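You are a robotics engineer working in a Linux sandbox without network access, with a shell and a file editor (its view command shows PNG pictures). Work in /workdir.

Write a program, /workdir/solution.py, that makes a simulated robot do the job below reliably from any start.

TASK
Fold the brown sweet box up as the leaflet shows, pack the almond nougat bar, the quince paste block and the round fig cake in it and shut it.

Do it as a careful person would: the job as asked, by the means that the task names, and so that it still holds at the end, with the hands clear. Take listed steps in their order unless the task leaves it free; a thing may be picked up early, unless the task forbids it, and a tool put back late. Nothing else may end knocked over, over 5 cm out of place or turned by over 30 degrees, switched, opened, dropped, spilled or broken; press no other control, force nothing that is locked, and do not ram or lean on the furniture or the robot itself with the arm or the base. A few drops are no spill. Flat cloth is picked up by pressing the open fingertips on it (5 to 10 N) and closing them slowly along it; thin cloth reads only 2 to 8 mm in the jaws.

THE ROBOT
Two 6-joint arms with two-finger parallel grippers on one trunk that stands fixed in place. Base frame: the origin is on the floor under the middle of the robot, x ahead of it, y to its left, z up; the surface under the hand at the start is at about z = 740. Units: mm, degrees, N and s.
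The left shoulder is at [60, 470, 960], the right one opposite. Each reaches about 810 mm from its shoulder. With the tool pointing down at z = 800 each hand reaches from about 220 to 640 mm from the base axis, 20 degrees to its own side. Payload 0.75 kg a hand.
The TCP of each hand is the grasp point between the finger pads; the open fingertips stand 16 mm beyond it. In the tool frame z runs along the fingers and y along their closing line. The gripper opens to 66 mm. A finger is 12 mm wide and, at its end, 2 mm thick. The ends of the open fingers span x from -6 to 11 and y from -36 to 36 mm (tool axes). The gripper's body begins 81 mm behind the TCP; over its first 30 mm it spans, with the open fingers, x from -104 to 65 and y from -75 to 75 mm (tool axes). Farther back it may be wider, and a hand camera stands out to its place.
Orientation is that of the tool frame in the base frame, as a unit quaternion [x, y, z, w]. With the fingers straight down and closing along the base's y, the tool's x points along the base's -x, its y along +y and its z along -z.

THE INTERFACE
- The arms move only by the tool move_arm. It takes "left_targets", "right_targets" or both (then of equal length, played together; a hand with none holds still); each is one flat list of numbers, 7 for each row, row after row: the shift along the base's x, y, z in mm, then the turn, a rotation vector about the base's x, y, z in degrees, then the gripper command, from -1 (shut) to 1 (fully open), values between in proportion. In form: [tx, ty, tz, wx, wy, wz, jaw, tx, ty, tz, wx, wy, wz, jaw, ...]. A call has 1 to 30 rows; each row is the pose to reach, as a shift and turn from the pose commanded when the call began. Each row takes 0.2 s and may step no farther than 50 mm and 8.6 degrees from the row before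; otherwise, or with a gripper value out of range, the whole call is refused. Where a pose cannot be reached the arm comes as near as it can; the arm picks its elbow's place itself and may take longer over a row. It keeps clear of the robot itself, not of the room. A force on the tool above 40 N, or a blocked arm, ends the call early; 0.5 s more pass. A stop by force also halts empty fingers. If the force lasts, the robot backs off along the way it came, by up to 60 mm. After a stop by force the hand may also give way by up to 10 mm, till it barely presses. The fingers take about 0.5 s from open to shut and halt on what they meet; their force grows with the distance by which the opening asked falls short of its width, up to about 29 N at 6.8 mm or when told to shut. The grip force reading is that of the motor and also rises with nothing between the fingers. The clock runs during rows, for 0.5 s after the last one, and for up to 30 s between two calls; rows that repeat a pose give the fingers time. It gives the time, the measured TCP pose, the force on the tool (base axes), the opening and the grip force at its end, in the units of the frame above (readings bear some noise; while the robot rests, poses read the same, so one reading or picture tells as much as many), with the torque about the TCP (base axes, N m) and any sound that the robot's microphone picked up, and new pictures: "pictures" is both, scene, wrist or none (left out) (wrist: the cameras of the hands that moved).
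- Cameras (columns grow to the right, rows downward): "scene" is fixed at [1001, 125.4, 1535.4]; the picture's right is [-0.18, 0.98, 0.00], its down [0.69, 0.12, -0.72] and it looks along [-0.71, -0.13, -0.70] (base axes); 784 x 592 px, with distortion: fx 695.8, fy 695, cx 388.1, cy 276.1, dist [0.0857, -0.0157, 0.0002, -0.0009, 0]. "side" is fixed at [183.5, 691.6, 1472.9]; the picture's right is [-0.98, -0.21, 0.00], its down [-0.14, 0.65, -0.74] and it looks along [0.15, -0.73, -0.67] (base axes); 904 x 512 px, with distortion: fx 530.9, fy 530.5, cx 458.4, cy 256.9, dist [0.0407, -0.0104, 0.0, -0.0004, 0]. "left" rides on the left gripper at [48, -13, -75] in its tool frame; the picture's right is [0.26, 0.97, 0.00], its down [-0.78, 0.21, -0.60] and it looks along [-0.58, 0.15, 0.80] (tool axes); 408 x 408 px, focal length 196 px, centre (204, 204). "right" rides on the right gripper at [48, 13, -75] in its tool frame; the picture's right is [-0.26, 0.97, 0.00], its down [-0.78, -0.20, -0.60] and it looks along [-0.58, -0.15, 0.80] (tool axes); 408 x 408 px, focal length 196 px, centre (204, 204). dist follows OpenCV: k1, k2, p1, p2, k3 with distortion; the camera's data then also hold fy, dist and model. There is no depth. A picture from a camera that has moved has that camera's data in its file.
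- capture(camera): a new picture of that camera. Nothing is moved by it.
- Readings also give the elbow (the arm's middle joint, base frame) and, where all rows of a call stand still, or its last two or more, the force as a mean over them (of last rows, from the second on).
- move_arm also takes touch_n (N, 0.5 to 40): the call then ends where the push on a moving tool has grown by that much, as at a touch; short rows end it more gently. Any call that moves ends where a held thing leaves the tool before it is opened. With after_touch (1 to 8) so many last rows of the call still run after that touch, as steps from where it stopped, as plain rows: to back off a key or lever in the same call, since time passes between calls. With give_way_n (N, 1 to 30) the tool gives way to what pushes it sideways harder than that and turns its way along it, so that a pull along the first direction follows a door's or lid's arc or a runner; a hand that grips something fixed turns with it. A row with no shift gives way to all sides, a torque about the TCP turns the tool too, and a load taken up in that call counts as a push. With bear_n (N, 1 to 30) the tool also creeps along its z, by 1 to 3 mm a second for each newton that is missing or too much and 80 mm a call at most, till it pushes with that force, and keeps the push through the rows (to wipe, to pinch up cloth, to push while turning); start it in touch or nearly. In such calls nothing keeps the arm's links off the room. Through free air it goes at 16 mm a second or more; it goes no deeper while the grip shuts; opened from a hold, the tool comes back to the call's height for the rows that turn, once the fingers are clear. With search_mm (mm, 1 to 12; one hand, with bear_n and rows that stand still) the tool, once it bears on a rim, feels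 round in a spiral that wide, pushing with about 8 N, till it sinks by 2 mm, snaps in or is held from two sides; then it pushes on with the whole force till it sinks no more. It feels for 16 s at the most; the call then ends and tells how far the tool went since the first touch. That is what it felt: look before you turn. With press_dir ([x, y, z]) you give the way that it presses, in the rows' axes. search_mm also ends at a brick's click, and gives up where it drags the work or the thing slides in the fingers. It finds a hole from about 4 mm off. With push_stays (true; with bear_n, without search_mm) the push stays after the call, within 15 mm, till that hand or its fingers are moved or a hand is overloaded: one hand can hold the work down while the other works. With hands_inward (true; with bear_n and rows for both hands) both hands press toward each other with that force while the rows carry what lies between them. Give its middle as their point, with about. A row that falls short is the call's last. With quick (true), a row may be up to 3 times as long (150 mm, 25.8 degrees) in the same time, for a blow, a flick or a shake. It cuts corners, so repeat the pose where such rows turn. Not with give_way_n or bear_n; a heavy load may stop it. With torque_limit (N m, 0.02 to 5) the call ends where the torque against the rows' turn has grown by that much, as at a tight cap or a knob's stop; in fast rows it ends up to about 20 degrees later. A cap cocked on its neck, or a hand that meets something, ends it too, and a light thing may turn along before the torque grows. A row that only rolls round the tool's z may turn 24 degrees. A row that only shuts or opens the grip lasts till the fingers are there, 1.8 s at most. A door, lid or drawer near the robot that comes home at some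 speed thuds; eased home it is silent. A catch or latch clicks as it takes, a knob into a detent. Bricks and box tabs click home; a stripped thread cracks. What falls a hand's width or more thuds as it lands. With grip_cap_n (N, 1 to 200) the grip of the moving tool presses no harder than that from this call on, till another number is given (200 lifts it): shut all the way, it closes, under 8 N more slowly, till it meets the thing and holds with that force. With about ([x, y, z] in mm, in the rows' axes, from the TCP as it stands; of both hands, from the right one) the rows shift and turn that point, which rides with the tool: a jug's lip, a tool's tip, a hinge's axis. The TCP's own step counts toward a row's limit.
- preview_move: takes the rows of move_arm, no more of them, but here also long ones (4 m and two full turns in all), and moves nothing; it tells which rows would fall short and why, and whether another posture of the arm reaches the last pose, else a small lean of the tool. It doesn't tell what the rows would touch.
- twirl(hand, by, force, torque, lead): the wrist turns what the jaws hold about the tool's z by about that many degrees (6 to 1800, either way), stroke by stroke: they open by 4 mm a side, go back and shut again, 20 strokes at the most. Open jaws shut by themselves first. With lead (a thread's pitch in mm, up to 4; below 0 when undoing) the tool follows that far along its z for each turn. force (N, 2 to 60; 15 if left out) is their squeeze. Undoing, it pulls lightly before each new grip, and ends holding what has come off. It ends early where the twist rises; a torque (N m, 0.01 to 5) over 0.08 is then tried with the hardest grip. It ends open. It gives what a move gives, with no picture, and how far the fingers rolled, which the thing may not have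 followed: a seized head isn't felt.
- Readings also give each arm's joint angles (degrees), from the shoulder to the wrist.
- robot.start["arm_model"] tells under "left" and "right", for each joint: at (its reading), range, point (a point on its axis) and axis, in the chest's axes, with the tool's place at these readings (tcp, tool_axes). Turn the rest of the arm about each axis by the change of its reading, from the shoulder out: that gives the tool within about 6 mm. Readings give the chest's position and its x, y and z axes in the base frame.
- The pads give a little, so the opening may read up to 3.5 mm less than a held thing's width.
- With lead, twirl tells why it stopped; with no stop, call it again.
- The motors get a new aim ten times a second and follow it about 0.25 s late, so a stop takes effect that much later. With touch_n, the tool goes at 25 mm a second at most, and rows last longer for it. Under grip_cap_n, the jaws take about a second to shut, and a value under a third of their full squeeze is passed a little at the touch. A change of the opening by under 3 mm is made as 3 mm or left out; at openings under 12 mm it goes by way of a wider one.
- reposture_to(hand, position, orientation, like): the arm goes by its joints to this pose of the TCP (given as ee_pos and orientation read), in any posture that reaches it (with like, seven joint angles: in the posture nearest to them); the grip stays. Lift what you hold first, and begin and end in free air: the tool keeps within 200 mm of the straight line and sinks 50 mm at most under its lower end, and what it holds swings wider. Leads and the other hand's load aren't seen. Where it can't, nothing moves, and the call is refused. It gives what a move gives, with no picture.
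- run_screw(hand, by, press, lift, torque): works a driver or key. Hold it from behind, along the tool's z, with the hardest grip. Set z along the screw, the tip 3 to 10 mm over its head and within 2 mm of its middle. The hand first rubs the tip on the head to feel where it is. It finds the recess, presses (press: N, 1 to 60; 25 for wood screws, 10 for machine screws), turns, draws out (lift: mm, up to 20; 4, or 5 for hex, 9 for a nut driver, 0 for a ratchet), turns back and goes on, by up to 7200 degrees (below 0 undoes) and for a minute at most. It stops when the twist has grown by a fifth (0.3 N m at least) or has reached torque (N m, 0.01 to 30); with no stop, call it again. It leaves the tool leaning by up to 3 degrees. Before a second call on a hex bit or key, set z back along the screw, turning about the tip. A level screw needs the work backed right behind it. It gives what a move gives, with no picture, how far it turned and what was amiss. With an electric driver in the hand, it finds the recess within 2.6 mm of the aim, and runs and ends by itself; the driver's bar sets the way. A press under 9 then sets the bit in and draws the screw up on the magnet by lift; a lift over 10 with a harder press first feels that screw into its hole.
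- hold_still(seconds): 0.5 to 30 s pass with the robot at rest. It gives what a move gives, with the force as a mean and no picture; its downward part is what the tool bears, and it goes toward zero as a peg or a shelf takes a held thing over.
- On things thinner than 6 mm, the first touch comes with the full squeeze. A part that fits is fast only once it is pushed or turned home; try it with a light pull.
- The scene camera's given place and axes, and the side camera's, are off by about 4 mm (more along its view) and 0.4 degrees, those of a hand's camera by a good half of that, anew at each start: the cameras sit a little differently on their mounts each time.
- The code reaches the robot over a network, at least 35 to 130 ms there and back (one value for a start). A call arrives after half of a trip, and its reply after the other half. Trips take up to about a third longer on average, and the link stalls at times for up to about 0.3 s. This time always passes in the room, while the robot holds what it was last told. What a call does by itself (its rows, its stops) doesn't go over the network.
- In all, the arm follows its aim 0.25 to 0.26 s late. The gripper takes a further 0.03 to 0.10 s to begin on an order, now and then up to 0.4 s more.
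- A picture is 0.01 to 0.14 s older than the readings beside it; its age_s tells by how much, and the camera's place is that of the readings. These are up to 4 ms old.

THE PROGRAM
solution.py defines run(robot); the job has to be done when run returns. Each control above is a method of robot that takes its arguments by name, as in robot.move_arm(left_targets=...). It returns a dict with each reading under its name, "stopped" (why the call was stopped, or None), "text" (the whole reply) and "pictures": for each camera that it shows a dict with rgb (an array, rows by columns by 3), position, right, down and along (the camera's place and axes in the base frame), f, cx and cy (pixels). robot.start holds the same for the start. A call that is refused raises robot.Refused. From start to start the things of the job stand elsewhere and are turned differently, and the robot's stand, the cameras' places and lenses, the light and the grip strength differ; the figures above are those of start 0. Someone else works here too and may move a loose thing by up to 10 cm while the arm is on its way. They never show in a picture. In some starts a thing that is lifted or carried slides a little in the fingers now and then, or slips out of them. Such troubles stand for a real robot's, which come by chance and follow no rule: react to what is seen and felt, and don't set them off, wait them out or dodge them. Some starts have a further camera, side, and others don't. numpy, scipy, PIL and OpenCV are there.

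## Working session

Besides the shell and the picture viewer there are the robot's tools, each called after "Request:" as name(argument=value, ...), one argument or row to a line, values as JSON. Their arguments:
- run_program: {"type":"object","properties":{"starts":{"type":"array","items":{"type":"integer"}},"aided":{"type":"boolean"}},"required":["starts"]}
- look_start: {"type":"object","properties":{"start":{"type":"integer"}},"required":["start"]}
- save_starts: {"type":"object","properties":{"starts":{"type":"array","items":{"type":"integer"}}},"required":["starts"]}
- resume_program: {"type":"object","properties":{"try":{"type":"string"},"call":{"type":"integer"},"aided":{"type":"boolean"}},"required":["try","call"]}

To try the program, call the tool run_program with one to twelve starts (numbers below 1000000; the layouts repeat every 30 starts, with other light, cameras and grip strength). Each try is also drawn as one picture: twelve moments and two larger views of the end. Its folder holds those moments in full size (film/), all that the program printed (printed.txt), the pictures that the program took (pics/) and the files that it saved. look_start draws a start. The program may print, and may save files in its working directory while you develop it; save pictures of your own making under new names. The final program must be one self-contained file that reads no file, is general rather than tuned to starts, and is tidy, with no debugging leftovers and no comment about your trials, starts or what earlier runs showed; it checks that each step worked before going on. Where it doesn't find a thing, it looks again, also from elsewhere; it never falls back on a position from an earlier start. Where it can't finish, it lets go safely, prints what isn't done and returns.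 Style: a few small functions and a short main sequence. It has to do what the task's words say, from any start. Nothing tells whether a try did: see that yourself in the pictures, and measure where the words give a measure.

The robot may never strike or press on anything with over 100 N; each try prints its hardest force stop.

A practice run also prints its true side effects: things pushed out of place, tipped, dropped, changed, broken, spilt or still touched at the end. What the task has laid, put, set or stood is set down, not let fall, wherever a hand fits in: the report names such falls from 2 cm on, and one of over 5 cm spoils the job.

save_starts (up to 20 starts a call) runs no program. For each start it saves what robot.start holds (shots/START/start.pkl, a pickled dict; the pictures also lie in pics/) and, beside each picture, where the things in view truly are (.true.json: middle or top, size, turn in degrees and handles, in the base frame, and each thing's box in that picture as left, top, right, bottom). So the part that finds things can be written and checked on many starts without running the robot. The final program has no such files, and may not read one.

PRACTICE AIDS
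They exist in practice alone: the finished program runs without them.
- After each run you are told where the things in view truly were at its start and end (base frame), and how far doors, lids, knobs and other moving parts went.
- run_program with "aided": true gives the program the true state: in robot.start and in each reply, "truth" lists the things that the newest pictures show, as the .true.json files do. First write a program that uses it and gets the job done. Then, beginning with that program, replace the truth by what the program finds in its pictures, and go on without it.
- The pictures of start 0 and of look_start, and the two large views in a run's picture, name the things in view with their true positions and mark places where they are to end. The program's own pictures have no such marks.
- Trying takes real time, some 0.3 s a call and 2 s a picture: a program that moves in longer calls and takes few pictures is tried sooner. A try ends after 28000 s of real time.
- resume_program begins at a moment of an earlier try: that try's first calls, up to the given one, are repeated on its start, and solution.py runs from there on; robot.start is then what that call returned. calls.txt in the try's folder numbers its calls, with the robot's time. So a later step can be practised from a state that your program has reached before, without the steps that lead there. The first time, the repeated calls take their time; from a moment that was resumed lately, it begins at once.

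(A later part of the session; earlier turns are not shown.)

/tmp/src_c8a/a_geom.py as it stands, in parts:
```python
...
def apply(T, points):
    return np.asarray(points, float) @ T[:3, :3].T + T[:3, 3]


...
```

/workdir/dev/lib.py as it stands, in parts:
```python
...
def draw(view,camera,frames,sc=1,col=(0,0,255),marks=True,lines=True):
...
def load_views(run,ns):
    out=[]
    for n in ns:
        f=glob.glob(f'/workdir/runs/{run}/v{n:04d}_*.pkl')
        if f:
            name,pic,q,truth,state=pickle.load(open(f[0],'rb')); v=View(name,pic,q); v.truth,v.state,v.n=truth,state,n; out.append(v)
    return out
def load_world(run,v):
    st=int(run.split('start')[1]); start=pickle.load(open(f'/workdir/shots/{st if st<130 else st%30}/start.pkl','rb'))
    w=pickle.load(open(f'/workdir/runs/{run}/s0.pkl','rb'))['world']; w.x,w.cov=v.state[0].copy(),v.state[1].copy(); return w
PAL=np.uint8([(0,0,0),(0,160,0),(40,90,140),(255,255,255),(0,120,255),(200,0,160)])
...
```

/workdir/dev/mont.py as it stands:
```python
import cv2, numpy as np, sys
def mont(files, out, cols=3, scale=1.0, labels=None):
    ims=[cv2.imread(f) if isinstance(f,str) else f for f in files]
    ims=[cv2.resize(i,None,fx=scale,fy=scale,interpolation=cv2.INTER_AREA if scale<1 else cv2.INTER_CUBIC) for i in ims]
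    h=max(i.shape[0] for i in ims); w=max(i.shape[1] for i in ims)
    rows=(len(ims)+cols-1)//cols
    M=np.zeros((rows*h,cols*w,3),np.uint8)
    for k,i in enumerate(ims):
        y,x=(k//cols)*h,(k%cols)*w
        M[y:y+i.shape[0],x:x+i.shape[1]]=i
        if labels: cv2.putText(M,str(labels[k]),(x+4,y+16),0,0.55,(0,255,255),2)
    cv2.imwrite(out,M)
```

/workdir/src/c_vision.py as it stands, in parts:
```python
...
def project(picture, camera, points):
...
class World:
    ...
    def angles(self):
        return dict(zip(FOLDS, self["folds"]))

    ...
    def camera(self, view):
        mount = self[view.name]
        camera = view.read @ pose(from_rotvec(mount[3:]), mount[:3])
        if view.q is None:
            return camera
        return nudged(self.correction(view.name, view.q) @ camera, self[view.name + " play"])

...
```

```bash
cd /workdir && cat src/c_*.py
```

```text
# ------------------------------------------------------------------ seeing


def camera_pose(picture):
    axes = np.array([picture["right"], picture["down"], picture["along"]]).T
    return pose(Rotation.from_matrix(axes).as_matrix(), picture["position"])


def project(picture, camera, points):
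    q = (points - camera[:3, 3]) @ camera[:3, :3]
    depth = np.maximum(q[..., 2], 5)
    x, y = q[..., 0] / depth, q[..., 1] / depth
    if "dist" in picture:
        k1, k2, p1, p2, k3 = picture["dist"]
        r = np.minimum(x * x + y * y, 1.5)
        bend = 1 + k1 * r + k2 * r * r + k3 * r ** 3
        x, y = (x * bend + 2 * p1 * x * y + p2 * (r + 2 * x * x),
                y * bend + p1 * (r + 2 * y * y) + 2 * p2 * x * y)
    return np.stack([picture["f"] * x + picture["cx"],
                     picture.get("fy", picture["f"]) * y + picture["cy"]], -1)


def first_hit(frames, eye, points):
    """How far along each ray (0 at the eye, 1 at the point) card is first met, and which panel."""
    reach, which = np.full(len(points), np.inf), np.full(len(points), -1)
    for index, name in enumerate(NAMES):
        back = inv(frames[name])
        e, d = apply(back, eye), (points - eye) @ back[:3, :3].T
        t = (np.sign(e[2]) * CARD / 2 - e[2]) / (d[:, 2] + 1e-9)
        hit = (t > 0) & (t < reach) & in_polygon(PANELS[name][3], e + t[:, None] * d)
        reach[hit], which[hit] = t[hit], index
    return reach, which


def shadow(parts, eye, half, mm):
    """A map of the level plane round the origin, marking what convex parts hide of it from an eye."""
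    hidden = np.zeros((2 * half + 1,) * 2, np.float32)
    for part in parts:
        rays = part - eye
        flat = (eye - rays * eye[2] / np.minimum(rays[:, 2:], -10))[:, 1::-1] / mm + half
        cv2.fillConvexPoly(hidden, cv2.convexHull(np.int32(np.round(16 * flat))), 1, shift=4)
    return hidden


UNKNOWN, GREEN, BROWN, WHITE, ORANGE, PURPLE = range(6)
CARD_LIKES = np.float32([0, -1, 1, -0.5, 0, -1])


def colour_classes(red, yellow, value):
    """The colour of each pixel, from the logarithms of red over green and of green over blue."""
    cast = np.median([*yellow[(red < -0.17) & (value > 60)][::20], 0.12])  # as the green table shows it
    pale = 0.025 + 0.6 * np.clip(cast, 0.03, 0.25)
    reddish = (red > 0.08) & (yellow > 0) & ((yellow < 1.25 * red) | (red > 0.27))
    rules = {
        UNKNOWN: value < 40,
        GREEN: (red < -0.04) & (yellow > -0.05) & (yellow - red > 0.13),
        PURPLE: (red > 0.05) & (yellow < -0.15),
        WHITE: (yellow > -0.09) & (yellow < pale) & (red < pale + 0.06) & (value > 140),
        ORANGE: reddish & (value + 200 * red > 200) | (yellow > pale) & (value + 100 * red > 256),
        BROWN: (yellow > 0.8 * pale) & (yellow > red) & (red > 0.01),
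    }
    return np.select(list(rules.values()), list(rules)).astype(np.uint8)


class View:
    """One picture, with the arm's joint readings if its camera rides on a hand."""

    def __init__(self, name, picture, q=None):
        self.name, self.picture, self.q = name, picture, q
        self.read = camera_pose(picture)
        rgb = picture["rgb"].astype(np.float32)
        red, green, blue = np.moveaxis(np.log(rgb + 12), 2, 0)
        self.channels = red - green, green - blue, np.log(rgb.mean(2) + 10), rgb.max(2)
        self.colours = colour_classes(*(cv2.GaussianBlur(self.channels[k], (0, 0), 0.7) for k in (0, 1, 3)))

    def profiles(self, uv, normal, offsets):
        along = np.c_[-normal[:, 1], normal[:, 0]][:, None]
        line = uv[:, None] + offsets[:, None] * normal[:, None]
        lines = np.array([line + k * along for k in (-1.5, 0, 1.5)])
        return [map_coordinates(c, [lines[..., 1], lines[..., 0]], order=1, mode="nearest").mean(0)
                for c in self.channels]


def visible_marks(view, camera, frames, angles):
    """The marks that should show: their rows, places, pixels and outward normals in the picture."""
    eye, kind, panel = camera[:3, 3], MARKS[:, 4], MARKS[:, 5].astype(int)
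    F = np.array([frames[name] for name in NAMES])[panel]
    points = np.einsum("nij,nj->ni", F[:, :3, :2], MARKS[:, :2]) + F[:, :3, 3]
    outward, face = np.einsum("nij,nj->ni", F[:, :3, :2], MARKS[:, 2:4]), F[:, :3, 2]
    facing = np.sign(((eye - points) * face).sum(1))
    rim_shows = (kind == CUT) & (((eye - points) * outward).sum(1) > 0)
    points = points + face * (CARD / 2 * np.where(rim_shows, -facing, facing))[:, None]
    distance = np.linalg.norm(points - eye, axis=1)
    across = np.cross(np.cross(face, outward), points - eye)
    across *= (np.sign((across * outward).sum(1)) / (np.linalg.norm(across, axis=1) + 1e-9))[:, None]
    uv = project(view.picture, camera, points)
    normal = project(view.picture, camera, points + np.cross(face, outward)) - uv
    normal = np.c_[normal[:, 1], -normal[:, 0]] / (np.linalg.norm(normal, axis=1)[:, None] + 1e-9)
    normal *= np.sign(((project(view.picture, camera, points + across) - uv) * normal).sum(1))[:, None]
    size = np.array(view.channels[0].shape[::-1])
    shown = ((points - eye) @ camera[:3, 2] > 20) & (uv > 3).all(1) & (uv < size - 4).all(1)
    reach, which = first_hit(frames, eye, points)
    shown &= (reach > 1 - 4 / distance) | (which == panel)
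    pixel = (distance / view.picture["f"])[:, None]
    beyond = [first_hit(frames, eye, points + across * np.maximum(k * pixel, k))[1] for k in (2.5, 5)]
    bent = np.abs([0] + [angles[name] for name in FOLDS])[panel] > 8
    shown &= np.where(kind == CUT, (beyond[0] < 0) & (beyond[1] < 0), (facing > 0) & ~bent)
    return MARKS[shown], points[shown], uv[shown], normal[shown]


def find_marks(view, kind, uv, normal, span):
    """Search along each normal for its mark; gives which were found, and where."""
    offsets = np.arange(-span - 6, span + 6.1, 0.5)
    red, _, light, value = view.profiles(uv, normal, offsets)
    lit = minimum_filter1d(value, 13) > 55
    cut = -gaussian_filter1d(red, 2.5, order=1) * 6.3 / 0.06 * lit
    cut *= np.roll(red, 6, 1) > -0.03
    flanks = np.minimum(np.roll(red, 12, 1), np.roll(red, -12, 1)) > -0.02
    slit = gaussian_filter1d(light, 2.5, order=2) * 80 * flanks
    crease = gaussian_filter1d(light, 5, order=2) * 2400
    crease *= (minimum_filter1d(red, 25) > -0.02) & (minimum_filter1d(value, 25) > 70)
    score = np.choose(kind.astype(int)[:, None], [cut, slit, crease])[:, 12:-12]
    offsets = offsets[12:-12]
    best = (np.minimum(score, 4 + score / 20) * np.exp(-0.5 * (offsets / span) ** 2)).argmax(1)
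    inner, rows = np.clip(best, 1, len(offsets) - 2), np.arange(len(best))
    a, b, c = (score[rows, inner + k] for k in (-1, 0, 1))
    shift = offsets[inner] + np.clip(0.25 * (a - c) / (a - 2 * b + c - 1e-9), -1, 1)
    return (b > 1) & (best == inner), uv + shift[:, None] * normal


class World:
    """What is known of the box, the arms' joint errors and the cameras' mounts, with its spread."""

    SPREADS = {
        "box": [30, 30, 0.3, 0.05, 0.05, 8], "folds": [0.05] * len(FOLDS),
        "left joints": [1.5, 1.2, 1.5, 3, 3, 3.5], "right joints": [1.5, 1.2, 1.5, 3, 3, 3.5],
        "left foot": [1.5] * 3 + [0.2] * 3, "right foot": [1.5] * 3 + [0.2] * 3,
        "left": [2, 2, 2, 0.3, 0.3, 0.3], "right": [2, 2, 2, 0.3, 0.3, 0.3],
        "scene": [5, 5, 5, 0.4, 0.4, 0.4], "side": [5, 5, 5, 0.4, 0.4, 0.4],
        "left play": [0.7] * 3 + [0.15] * 3, "right play": [0.7] * 3 + [0.15] * 3,
    }

    def __init__(self, chains):
        self.chains = chains
        ends = np.cumsum([len(s) for s in self.SPREADS.values()])
        self.part = {k: np.arange(e - len(s), e) for (k, s), e in zip(self.SPREADS.items(), ends)}
        self.x = np.zeros(ends[-1])
        self.cov = np.diag(np.concatenate(list(self.SPREADS.values())) ** 2)

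    def __getitem__(self, key):
        return self.x[self.part[key]]

    def reset(self, index, value, spread):
        self.x[index] = value
        self.cov[index, :] = self.cov[:, index] = 0
        self.cov[index, index] = np.square(spread)

    def expect(self, **folds):
        """Give folds a new guess, each as (angle, spread)."""
        for name, (angle, spread) in folds.items():
            self.reset(self.part["folds"][FOLDS.index(name)], angle, spread)

    def loosen(self, shift, turn):
        index = self.part["box"][[0, 1, 5]]
        self.cov[index, index] += np.square([shift, shift, turn])

    @property
    def box(self):
        x = self["box"]
        return pose(from_rotvec([x[3], x[4], 0]) @ rot(Z, x[5]), x[:3])

    @property
    def angles(self):
        return dict(zip(FOLDS, self["folds"]))

    @property
    def frames(self):
        return panel_frames(self.box, self.angles)

    def correction(self, hand, q):
        """The map from where a hand is read to where it is."""
        chain = self.chains[hand]
        return self.foot(hand) @ chain.fk(q + self[hand + " joints"]) @ inv(chain.fk(q))

    def foot(self, hand):
        """How the arm as a whole stands off its nominal place."""
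        shoulder = pose(p=self.chains[hand].points[1])
        return nudged(shoulder, self[hand + " foot"]) @ inv(shoulder)

    def camera(self, view):
        mount = self[view.name]
        camera = view.read @ pose(from_rotvec(mount[3:]), mount[:3])
        if view.q is None:
            return camera
        return nudged(self.correction(view.name, view.q) @ camera, self[view.name + " play"])

    def slopes(self, view, camera, frames, points, panel, normal):
        """How each point's distance from its mark in the picture changes with the state."""
        uv = project(view.picture, camera, points)
        g = np.array([((project(view.picture, camera, points + 0.1 * a) - uv) * normal).sum(1) * 10
                      for a in (X, Y, Z)]).T

        def turning(point, axes):
            return np.radians(np.cross(points - point, g) @ np.transpose(axes))

        J = np.zeros((len(points), len(self.x)))
        J[:, self.part["box"]] = np.c_[g, turning(self["box"][:3], np.eye(3))]
        for k, name in enumerate(FOLDS):
            F, (_, point, axis, _) = frames[name], PANELS[name]
            J[:, self.part["folds"][k]] = turning(apply(F, point), F[:3, :3] @ axis) * CARRIES[panel, k]
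        J[:, self.part[view.name]] = -np.c_[g @ camera[:3, :3], turning(camera[:3, 3], camera[:3, :3].T)]
        if view.q is not None:
            J[:, self.part[view.name + " play"]] = -np.c_[g, turning(camera[:3, 3], np.eye(3))]
            _, pivots, axes = self.chains[view.name].links(view.q + self[view.name + " joints"])
            J[:, self.part[view.name + " foot"]] = -np.c_[g, turning(pivots[1], np.eye(3))]
            J[:, self.part[view.name + " joints"]] = -np.array(list(map(turning, pivots, axes))).T
        return J, uv

    def observe(self, views, rounds=7):
        """Fit the state to these pictures, narrowing the search round by round."""
        for hand in HANDS:
            self.reset(self.part[hand + " play"], 0, self.SPREADS[hand + " play"])
        prior, known, spread = self.x.copy(), np.linalg.inv(self.cov), self.cov
        for step in range(rounds):
            found, frames = [], self.frames
            for view in views:
                camera = self.camera(view)
                marks, points, uv, normal = visible_marks(view, camera, frames, self.angles)
                panel = marks[:, 5].astype(int)
                J, _ = self.slopes(view, camera, frames, points, panel, normal)
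                doubt = np.sqrt(np.einsum("ni,ij,nj->n", J, spread, J))
                span = np.clip(2.2 * doubt * 0.62 ** step, 2.5, 40)
                usable = span < np.array([99, 20, 9])[marks[:, 4].astype(int)]
                seen, where = np.zeros(len(span), bool), uv.copy()
                for low, high in ((0, 3), (3, 5), (5, 9), (9, 16), (16, 26), (26, 40)):
                    pick = usable & (span > low) & (span <= high)
                    if pick.any():
                        seen[pick], where[pick] = find_marks(view, marks[pick, 4], uv[pick], normal[pick], high)
                miss = ((uv - where) * normal).sum(1)
                found.append((J[seen], miss[seen], span[seen], marks[seen]))
                view.tally = marks, seen & (np.abs(miss) < 1.5), uv, where
            J, miss, span, marks = (np.concatenate(part) for part in zip(*found))
            move = np.zeros(len(self.x))
            for _ in range(6):
                weight = np.where(marks[:, 4] == CREASE, 0.3, 1) / (0.45 * span) ** 2
                weight /= 1 + ((miss + J @ move) / (0.25 * span)) ** 2
                H = known + J.T @ (J * weight[:, None])
                move = -np.linalg.solve(H, J.T @ (weight * miss) + known @ (self.x - prior))
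            self.x += move
        self.cov = np.linalg.inv(H)

    def overhead(self, view, middle, reach, mm):
        """The colours that a view shows on a level square round a point; rows go along x, columns along y."""
        steps = np.arange(-(reach // mm), reach // mm + 1) * mm
        grid = middle + np.stack(np.meshgrid(steps, steps, [0], indexing="ij"), -1)[:, :, 0]
        uv = project(view.picture, self.camera(view), grid).astype(np.float32)
        return cv2.remap(view.colours, np.clip(uv, -9, 9999), None, cv2.INTER_NEAREST)

    def match(self, views, parts, likes, middle, reach, yaws, mm):
        """Where near a point a thing's outline fits best: its place, its yaw, and the fit in the best view (1 at most).

        The thing is made of convex parts, and `likes` tells how much each colour speaks for it.
        A view that shows bare table at a place speaks against that place.
        """
        size = np.linalg.norm(np.vstack(parts), axis=1).max()
        rim, half = int((8 + size / 16) / mm), int((1.15 * size + 30) / mm)
        colours = [self.overhead(view, middle, reach + half * mm, mm) for view in views]
        bare = np.array([cv2.GaussianBlur(np.float32(c == GREEN), (0, 0), 6 / mm)[half:-half, half:-half] for c in colours])
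        eyes, best = [self.camera(view)[:3, 3] - middle for view in views], (-np.inf,)
        for yaw in yaws:
            fits = []
            for eye, evidence in zip(eyes, np.float32(likes)[colours]):
                inside = shadow([part @ rot(Z, yaw).T for part in parts], eye, half, mm)
                around = cv2.dilate(inside, cv2.getStructuringElement(cv2.MORPH_ELLIPSE, (2 * rim + 1,) * 2)) - inside
                shape = inside / inside.sum() - around / max(around.sum(), 1)
                fits.append(cv2.matchTemplate(evidence, shape / 2, cv2.TM_CCORR))
            total = cv2.GaussianBlur(sum(fit * fit * fit for fit in fits), (0, 0), 1) - (bare > 0.7).sum(0)
            cell = np.unravel_index(total.argmax(), total.shape)
            if total[cell] > best[0]:
                best = total[cell], middle + [*(np.array(cell) - reach // mm) * mm, 0], yaw, max(fit[cell] for fit in fits)
        return best[1:]

    def gauge(self, views, folds):
        """Set each of these folds to the angle at which the box's outline fits the pictures best."""
        middle, angles = apply(self.box, 80 * Y), np.arange(-30, 131, 2.5)
        maps = [(CARD_LIKES[self.overhead(view, middle, 500, 2)], self.camera(view)[:3, 3] - middle) for view in views]

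        def support(fold, angle):
            parts = [part - middle for part in outlines(panel_frames(self.box, self.angles | {fold: angle}))]
            return sum((evidence * shadow(parts, eye, 250, 2)).sum() for evidence, eye in maps) - abs(angle - self.angles[fold])

        for fold in folds:
            self.expect(**{fold: (max(angles, key=lambda angle: support(fold, angle)), 3)})

    def locate_box(self, views, reach, turn):
        """Search round the box's last place, and move it there if it has clearly left; gives the fit."""
        parts = outlines(panel_frames(np.eye(4), self.angles))
        middle = (np.vstack(parts).max(0) + np.vstack(parts).min(0)) / 2 * Y
        was, heading, parts = apply(self.box, middle), self["box"][5], [part - middle for part in parts]
        place, yaw, fit = self.match(views, parts, CARD_LIKES, was, reach, heading + np.arange(-turn, turn + 1, 3), 6)
        unmoved = self.match(views, parts, CARD_LIKES, was, 0, [heading], 6)[2]
        if fit > max(0.4, unmoved + 0.05) and (np.linalg.norm(place - was) > 10 or abs(yaw - heading) > 4):
            x, y, _ = place - rot(Z, yaw) @ middle
            self.x[self.part["box"][[0, 1, 5]]] = x, y, yaw
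            self.loosen(8, 2.5)
        return fit


class Sweet:
    """A sweet's shape and colours, and where it was last seen."""

    def __init__(self, name, size, likes, grip, spot):
        self.name, self.likes, self.grip, self.spot = name, likes, grip, np.array([*spot, 0])
        self.length, self.width, self.height = size
        self.round = self.length == self.width
        outline = [rot(Z, a)[:2, 0] for a in range(0, 360, 20)] if self.round else both_sides([(1, -1), (1, 1)])
        self.corners = np.array([(x, y, z) for x, y in outline for z in (-1, 1)]) * size / 2
        self.radius = np.linalg.norm(self.corners[0, :2])
        self.middle, self.yaw = None, 0

    @property
    def pose(self):
        return pose(rot(Z, self.yaw), self.middle)

    def search(self, world, views, near, reach):
        """Its likeliest middle and yaw near a place, and how well it fits there."""
        middle, yaw = np.array([*near[:2], TABLE + self.height / 2]), 0
        for span, turns, mm in ((reach, np.arange(0, 180, 15), 5), (16, np.arange(-15, 16, 2.5), 1)):
            middle, yaw, fit = world.match(views, [self.corners], self.likes, middle, span, [0] if self.round else yaw + turns, mm)
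        return middle, yaw, fit


class Tabletop:
    """A map of where the table is and of what stands on it, apart from the blank and the sweets."""

    MIDDLE, REACH, MM = np.array([450, 0, TABLE]), 800, 4

    def __init__(self, world, views, sweets):
        green = np.any([world.overhead(view, self.MIDDLE, self.REACH, self.MM) == GREEN for view in views], 0)
        green = cv2.morphologyEx(np.uint8(green), cv2.MORPH_CLOSE, np.ones((3, 3)))
        loose = np.zeros_like(green)
        for shape in outlines(world.frames) + [apply(sweet.pose, sweet.corners) for sweet in sweets]:
            cv2.fillConvexPoly(loose, cv2.convexHull(np.int32(np.c_[self.cells(shape)[::-1]])), 1)
        loose = cv2.dilate(loose, np.ones((17, 17)))
        green = cv2.morphologyEx(green, cv2.MORPH_OPEN, np.ones((5, 5)))
        pieces = cv2.connectedComponents(green | loose)[1]
        green &= pieces == pieces[self.cells(world["box"])]
        self.top = cv2.fillConvexPoly(np.zeros_like(green), cv2.convexHull(cv2.findNonZero(green)), 1)
        free = self.top & (green | loose)
        self.room, self.depth = (cv2.distanceTransform(part, cv2.DIST_L2, 5) * self.MM for part in (free, self.top - free))

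    def cells(self, points):
        offset = np.asarray(points)[..., :2] - self.MIDDLE[:2] + self.REACH
        return tuple(np.round(np.clip(offset, 0, 2 * self.REACH) / self.MM).astype(int).T)

    def edge(self, y):
        """The x at which the table begins."""
        return self.MIDDLE[0] - self.REACH + self.MM * self.top[:, self.cells([0, y])[1]].argmax()
```

```bash
cd /workdir && cat dev/gs.py dev/smoke.py dev/ed.py dev/e.sh dev/s.sh dev/l.sh; ls runs | tr '\n' ' '; df -h /workdir | tail -1; nproc
```

```text
import glob,re,collections,sys,numpy as np
D=collections.defaultdict(list)
for d in sorted(glob.glob(f'/workdir/runs/{sys.argv[1]}_*')):
    failed=0
    for l in open(d+'/log.txt'):
        if 'STEP' in l: step=int(l.split('STEP')[1].split()[0])
        if 'Failed' in l: break
        if 'LOOK' in l:
            for k,e,t in re.findall(r'(\w+)=(-?\d+)/([-\d.?]+)',l):
                if k[:3]=={5:'sid',6:'sid',7:'ear',8:'ear',9:'fro',12:'win',13:'win',14:'fla',19:'lid'}.get(step): D[step,k,step==19 and int(e)>60].append((int(e),float(t) if t!='?' else np.nan))
for k,v in sorted(D.items()):
    v=np.array(v); print(k,len(v),'est',v[:,0].min(),v[:,0].max(),'true',np.nanmin(np.r_[v[:,1],999]),np.nanmax(np.r_[v[:,1],-9]))
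"""runs /workdir/solution.py on a fake robot (ideal arms, start pictures) for N calls"""
import sys,os,pickle,copy; sys.path.insert(0,'/workdir/dev')
from lib import *
class Done(BaseException): pass
class Fake:
    class Refused(Exception): pass
    def __init__(s,i,N):
        s.start=pickle.load(open(f'/workdir/shots/{i}/start.pkl','rb')); s.ch={h:Chain(s.start,h) for h in HANDS}; s.q={h:np.array(s.start[h+'_joint angles'])[Chain.JOINTS] for h in HANDS}; s.w={h:66 for h in HANDS}; s.n=0; s.N=N; s.cap=200
    def reply(s):
        s.n+=1
        if s.n>s.N: raise Done
        r={k:v for k,v in s.start.items() if k!='pictures'}; r.update(stopped=None,text='heard: click, click' if s.cap==7 else '',time_s=s.n)
        for h in HANDS:
            T=s.ch[h].fk(s.q[h]); r[h+'_ee_pos']=T[:3,3]; r[h+'_orientation']=Rotation.from_matrix(T[:3,:3]).as_quat(); r[h+'_joint angles']=np.insert(s.q[h],2,0); r[h+'_grip_width']=s.w[h]
        return r
    def move_arm(s,left_targets=None,right_targets=None,grip_cap_n=None):
        s.cap=grip_cap_n or s.cap
        for h,t in zip(HANDS,(left_targets,right_targets)):
            if t:
                R=np.reshape(t,(-1,7)); T0=s.ch[h].fk(s.q[h]); P=T0; assert 0<len(R)<=30
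                for r in R:
                    T=nudged(T0,r[:6]); d=step_between(P,T); assert np.linalg.norm(d[:3])<50 and np.linalg.norm(d[3:])<8.6; P=T
                    q=s.ch[h].ik(T,s.q[h]); s.q[h]=s.q[h] if q is None else q
                s.w[h]=max((r[6]+1)*33,46*(s.cap<6))
        return s.reply()
    def reposture_to(s,hand,position,orientation,like=None):
        json.dumps([position,orientation,like]); s.q[hand]=s.ch[hand].ik(pose(Rotation.from_quat(orientation).as_matrix(),position),np.array(like)[Chain.JOINTS]); return s.reply()
    def hold_still(s,seconds): return s.reply()
    def capture(s,camera): return dict(s.reply(),pictures={camera:s.start['pictures'][camera]})
os.makedirs('/tmp/smoke',exist_ok=True); os.chdir('/tmp/smoke'); ns={}; exec(compile(open('/workdir/solution.py').read(),'solution.py','exec'),ns)
f=Fake(int(sys.argv[2]) if len(sys.argv)>2 else 2,int(sys.argv[1]) if len(sys.argv)>1 else 70)
try: ns['run'](f); print('returned after',f.n)
except Done: print('smoke ok',f.n)
class Ed:
    def __init__(s,p): s.p='/workdir/'+p; s.s=open(s.p).read()
    def __enter__(s): return s
    def __exit__(s,t,*a):
        if t is None: open(s.p,'w').write(s.s)
    def rep(s,a,b):
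        assert s.s.count(a)>=1,a
        s.s=s.s.replace(a,b)
    def between(s,a,b,t):
        i=s.s.index(a); j=s.s.index(b,i+1) if b else len(s.s); s.s=s.s[:i]+t+s.s[j:]
#!/bin/bash
# usage: e.sh run_dir_glob [pattern] [width]
for d in /workdir/runs/$1*; do echo "== $d"; grep -E "${2:-STEP|LOOK|SNAP|FIND|Error|Fail|reach|heard|stop}" $d/log.txt | sed "s/'//g; s/\.0,/,/g; s/ w=[0-9]*\]/]/; s/  */ /g" | cut -c1-${3:-200}; done
#!/bin/bash
# usage: s.sh run step [from] [count] [width] [grep -v pattern]
awk "/STEP $2 /,/STEP $(($2+1)) /" /workdir/runs/$1/log.txt | grep -vE "${6:-XXXX}" | sed "s/'//g; s/\.0,/,/g; s/ t=[0-9.]* w=[0-9]*\]/]/; s/  */ /g; s/\[ /[/g; s/ \]/]/g" | tail -n +${3:-1} | head -${4:-30} | cut -c1-${5:-190}
#!/bin/bash
# l.sh run [skip] : fronter rows + short snaps
grep -v "${4:-\]   l }" /workdir/runs/$1/log.txt | grep "^\[" | tail -n +${2:-1} | sed "s/'//g; s/ t=[0-9.]* w=[0-9]*\]/]/; s/  */ /g; s/ear[FB][LR]: [0-9.]*,*//g; s/side[LR]: [0-9.]*,*//g; s/  */ /g" | cut -c1-${3:-150}
003_start0 004_start21 004_start6 005_start6 006_start6 007_start6 008_start6 009_start19 010_start19 011_start12 011_start19 011_start6 012_start19 013_start19 014_start19 015_start19 016_start19 017_start19 018_start19 019_start19 020_start19 021_start19 022_start19 023_start19 024_start19 025_start19 026_start19 027_start19 028_start19 029_start19 030_start19 031_start19 032_start19 033_start19 034_start19 035_start19 036_start19 037_start19 038_start19 039_start19 040_start19 041_start19 044_start0 044_start17 044_start2 044_start9 045_start0 045_start19 045_start25 045_start29 045_start3 045_start4 045_start8 045_start9 046_start0 046_start19 046_start25 046_start29 046_start3 046_start4 046_start8 046_start9 047_start1 047_start10 047_start11 047_start12 047_start13 047_start14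 047_start19 047_start25 047_start5 047_start6 047_start7 047_start8 051_start15 051_start16 051_start18 051_start19 051_start20 051_start21 051_start22 051_start23 051_start24 051_start26 051_start27 051_start28 052_start15 053_start24 054_start15 055_start24 /dev/vda        252G   15G   67G  18% /
2
```

```bash
cd /workdir && for s in 20 21 16; do echo == $s; grep -n "STEP 19" -A60 runs/051_start$s/log.txt | grep -E "LOOK|SNAP|Failed" | cut -c1-330 | head -12; done
```

```text
== 20
469-[438 t=800.6 w=1125] LOOK box [367.8  -0.5   0.5] err [-0.4 -1.4 -0. ] top=85/90.0
478-[446 t=820.0 w=1160] LOOK box [370.8  -2.4   0.3] err [-1.1 -1.6 -0.3] lid=22/24.1 earBR=83/90.0 earBL=83/90.1
481-[448 t=823.5 w=1166] SNAP 24 [372.0, -1.0, 741.0] 0.0 0 {'top': 89.5, 'front': 89.5, 'inner': 89.7, 'back': 90.5, 'lid': 64.4, 'earBR': 90.0, 'flap': 61.2, 'earBL': 90.0, 'wingR': 94.0, 'wingL': 93.7, 'sideR': 90.4}
484-[451 t=829.7 w=1175] SNAP flap [372.0, -1.0, 741.0] 0.0 0 {'flap': 96.2, 'back': 87.3, 'top': 89.5, 'lid': 69.2, 'earBR': 89.5, 'earBL': 89.4, 'inner': 89.7, 'front': 89.5, 'wingR': 94.0, 'wingL': 93.7, 'sideR': 90.4}
487-[453 t=833.2 w=1182] SNAP in [372.0, 0.0, 741.0] 0.0 0 {'top': 89.5, 'flap': 92.6, 'front': 89.5, 'inner': 89.7, 'back': 87.1, 'lid': 85.5, 'earBR': 89.5, 'earBL': 89.4, 'wingR': 93.6, 'wingL': 93.0, 'sideR': 90.4}
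491-[457 t=844.0 w=1202] SNAP pressed [372.0, -1.0, 741.0] 0.0 0 {'top': 89.5, 'flap': 87.9, 'inner': 89.7, 'front': 89.5, 'back': 89.1, 'lid': 92.2, 'earBR': 89.6, 'earBL': 89.8, 'wingR': 93.6, 'sideR': 90.4, 'wingL': 93.0}
494-[461 t=852.9 w=1219] SNAP top [372.0, -1.0, 741.0] 0.0 0 {'top': 90.6, 'front': 89.5, 'inner': 89.7, 'back': 89.0, 'flap': 86.3, 'lid': 92.5, 'earBR': 89.6, 'earBL': 89.5, 'wingR': 93.6, 'wingL': 93.0, 'sideR': 90.4}
499-[466 t=861.4 w=1232] LOOK box [372.8  -1.7   0.4] err [ 1.1 -0.5  0.2] top=85/90.6 lid=82/92.5 earBR=83/89.6 earBL=83/89.5
500-[466 t=861.4 w=1232] Failed While shutting the lid: the lid fold stands at 82 degrees.
501-[468 t=861.4 w=1236] SNAP failed [372.0, -1.0, 741.0] 0.0 0 {'top': 90.6, 'front': 89.5, 'back': 88.9, 'inner': 89.7, 'earBL': 89.5, 'flap': 86.3, 'earBR': 89.6, 'lid': 92.5, 'wingL': 93.0, 'sideL': 89.4}
506-[476 t=868.7 w=1244] LOOK box [371.3  -2.2   0. ] err [-0.4 -1.1 -0.2] top=85/90.6 back=90/88.9 lid=82/92.5 earBR=83/89.6 earBL=83/89.5
509-[481 t=874.1 w=1251] LOOK box [371.7  -2.5   0.4] err [-0.  -1.5  0.1] top=85/90.6 lid=82/92.5 earBR=83/89.6 earBL=82/89.5
== 21
468-[438 t=801.1 w=1104] LOOK box [371.3   8.   -0.8] err [0.9 3.2 0.3] 
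477-[446 t=820.5 w=1137] LOOK box [369.5   5.   -0.7] err [1.8 2.2 0.9] lid=25/23.3 earBR=83/90.0 earBL=82/90.0
480-[448 t=823.6 w=1142] SNAP 24 [366.0, 2.0, 741.0] -1.0 0 {'top': 89.1, 'front': 89.5, 'inner': 90.1, 'back': 90.4, 'lid': 63.4, 'earBR': 90.0, 'flap': 68.8, 'earBL': 90.0, 'wingR': 93.4, 'wingL': 93.4, 'sideR': 90.4}
483-[451 t=829.6 w=1151] SNAP flap [366.0, 2.0, 741.0] -1.0 0 {'flap': 103.0, 'back': 89.4, 'top': 89.1, 'lid': 64.9, 'earBR': 89.6, 'earBL': 89.6, 'inner': 90.1, 'front': 89.5, 'wingR': 93.4, 'wingL': 93.4, 'sideR': 90.4}
486-[453 t=833.5 w=1157] SNAP in [366.0, 2.0, 741.0] -1.0 0 {'top': 89.1, 'flap': 97.8, 'front': 89.5, 'inner': 90.1, 'back': 87.4, 'lid': 84.5, 'earBR': 89.5, 'earBL': 89.4, 'wingR': 93.4, 'sideR': 90.4, 'wingL': 93.4}
490-[457 t=844.7 w=1178] SNAP pressed [366.0, 2.0, 741.0] -1.0 0 {'top': 89.1, 'inner': 90.1, 'flap': 88.9, 'front': 89.5, 'back': 90.1, 'lid': 91.4, 'earBR': 89.7, 'earBL': 89.7, 'wingR': 93.4, 'sideR': 90.4, 'wingL': 93.4}
493-[461 t=853.6 w=1195] SNAP top [366.0, 2.0, 741.0] -1.0 0 {'top': 90.4, 'front': 90.4, 'inner': 90.1, 'back': 90.0, 'flap': 87.2, 'lid': 91.7, 'earBR': 89.6, 'earBL': 89.6, 'wingR': 93.4, 'sideR': 90.4, 'wingL': 93.4}
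498-[466 t=862.4 w=1209] LOOK box [368.    5.4  -0.9] err [1.5 3.2 0.1] top=85/90.3 lid=80/91.7 earBR=83/89.6 earBL=82/89.6
499-[466 t=862.4 w=1209] Failed While shutting the lid: the lid fold stands at 80 degrees.
500-[468 t=862.4 w=1212] SNAP failed [366.0, 2.0, 741.0] -1.0 0 {'top': 90.3, 'back': 89.9, 'earBL': 89.6, 'front': 89.5, 'inner': 90.1, 'earBR': 89.6, 'flap': 87.2, 'lid': 91.7, 'wingL': 93.4, 'sideL': 89.4, 'wingR': 93.4}
505-[476 t=869.5 w=1218] LOOK box [368.1   5.   -0.7] err [1.6 2.7 0.3] top=85/90.3 back=90/89.9 lid=80/91.7 earBR=83/89.6 earBL=82/89.6
508-[481 t=874.8 w=1225] LOOK box [368.1   5.1  -0.8] err [1.7 3.  0.2] top=85/90.3 lid=82/91.7 earBR=83/89.6
== 16
464-[432 t=780.4 w=1097] LOOK box [369.4   3.6  -0.4] err [-3.   0.1 -0.1] earBL=72/84.4
473-[440 t=799.2 w=1130] LOOK box [367.2   1.8  -0.4] err [-2.5 -0.6  0.3] lid=22/24.5 earBR=80/90.0 earBL=72/90.0
476-[442 t=802.2 w=1136] SNAP 24 [369.0, 2.0, 741.0] -1.0 0 {'top': 83.9, 'front': 89.5, 'inner': 95.3, 'back': 90.5, 'lid': 62.8, 'earBR': 90.0, 'flap': 67.0, 'earBL': 90.0, 'wingR': 92.7, 'wingL': 94.4, 'sideR': 90.0}
479-[445 t=808.4 w=1144] SNAP flap [369.0, 2.0, 741.0] -1.0 0 {'flap': 102.8, 'back': 89.6, 'top': 83.9, 'lid': 64.4, 'earBR': 89.6, 'earBL': 89.6, 'inner': 95.3, 'front': 89.5, 'wingR': 92.7, 'wingL': 94.4, 'sideR': 90.0}
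482-[447 t=811.9 w=1151] SNAP in [369.0, 2.0, 741.0] -1.0 0 {'top': 83.9, 'flap': 96.2, 'front': 89.5, 'inner': 95.3, 'back': 87.0, 'lid': 84.6, 'earBR': 89.4, 'earBL': 89.4, 'wingR': 92.6, 'sideR': 90.0, 'wingL': 94.2}
486-[451 t=822.9 w=1167] SNAP pressed [369.0, 2.0, 741.0] -1.0 0 {'top': 83.9, 'inner': 95.3, 'flap': 87.2, 'front': 89.5, 'back': 88.6, 'lid': 92.8, 'earBR': 89.5, 'earBL': 89.5, 'wingR': 92.6, 'wingL': 94.2, 'sideR': 90.0}
489-[455 t=831.6 w=1180] SNAP top [369.0, 2.0, 741.0] -1.0 0 {'top': 90.0, 'front': 90.1, 'inner': 90.6, 'back': 88.1, 'flap': 84.9, 'lid': 93.5, 'earBR': 89.5, 'earBL': 89.5, 'wingR': 92.6, 'wingL': 94.2, 'sideR': 90.0}
494-[460 t=840.2 w=1190] LOOK box [366.6   0.4  -0.2] err [-2.1 -0.9  0.2] top=85/89.6 lid=90/93.9 earBR=79/89.5 earBL=72/89.5
495-[462 t=840.2 w=1191] SNAP end [369.0, 1.0, 741.0] -1.0 0 {'top': 89.6, 'back': 87.8, 'front': 89.5, 'earBL': 89.5, 'inner': 90.5, 'flap': 84.9, 'earBR': 89.5, 'lid': 93.9, 'wingL': 94.2, 'sideL': 89.6, 'wingR': 92.6}
```

```bash
cd /workdir && cat > /tmp/fin.py <<'E'
import sys; sys.path.insert(0,'/workdir/dev')
from lib import *
ims=[];lab=[]
for run,ns in (('051_start20',(465,466)),('051_start21',(465,466))):
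    for v in load_views(run,ns):
        w=load_world(run,v); print(run,v.name,{k:round(a) for k,a in w.angles.items()})
        u=project(v.picture,w.camera(v),apply(w.box,[0,0,30])); half=110; sc=2
        M=np.array([[sc,0,sc*(half-u[0])],[0,sc,sc*(half-u[1])]],float)
        im=draw(v,w.camera(v),w.frames,sc=sc,marks=False); M2=M.copy(); M2[0,0]=M2[1,1]=1
        ims.append(cv2.warpAffine(im,M2,(2*half*sc,)*2)); ims.append(cv2.warpAffine(PAL[v.colours],M,(2*half*sc,)*2,flags=cv2.INTER_NEAREST)); lab+=[run+v.name]*2
mont(ims,'/workdir/m1.png',4,1,lab)
E
python /tmp/fin.py
```

```text
051_start20 scene {'front': 89, 'top': 85, 'inner': 94, 'back': 89, 'lid': 90, 'flap': 87, 'sideR': 92, 'earFR': 90, 'earBR': 83, 'wingR': 94, 'sideL': 90, 'earFL': 90, 'earBL': 83, 'wingL': 94}
051_start20 side {'front': 89, 'top': 85, 'inner': 94, 'back': 89, 'lid': 90, 'flap': 87, 'sideR': 92, 'earFR': 90, 'earBR': 83, 'wingR': 94, 'sideL': 90, 'earFL': 90, 'earBL': 83, 'wingL': 94}
051_start21 scene {'front': 89, 'top': 85, 'inner': 94, 'back': 89, 'lid': 90, 'flap': 87, 'sideR': 91, 'earFR': 90, 'earBR': 83, 'wingR': 94, 'sideL': 90, 'earFL': 90, 'earBL': 82, 'wingL': 94}
051_start21 side {'front': 89, 'top': 85, 'inner': 94, 'back': 89, 'lid': 90, 'flap': 87, 'sideR': 91, 'earFR': 90, 'earBR': 83, 'wingR': 94, 'sideL': 90, 'earFL': 90, 'earBL': 82, 'wingL': 94}
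```

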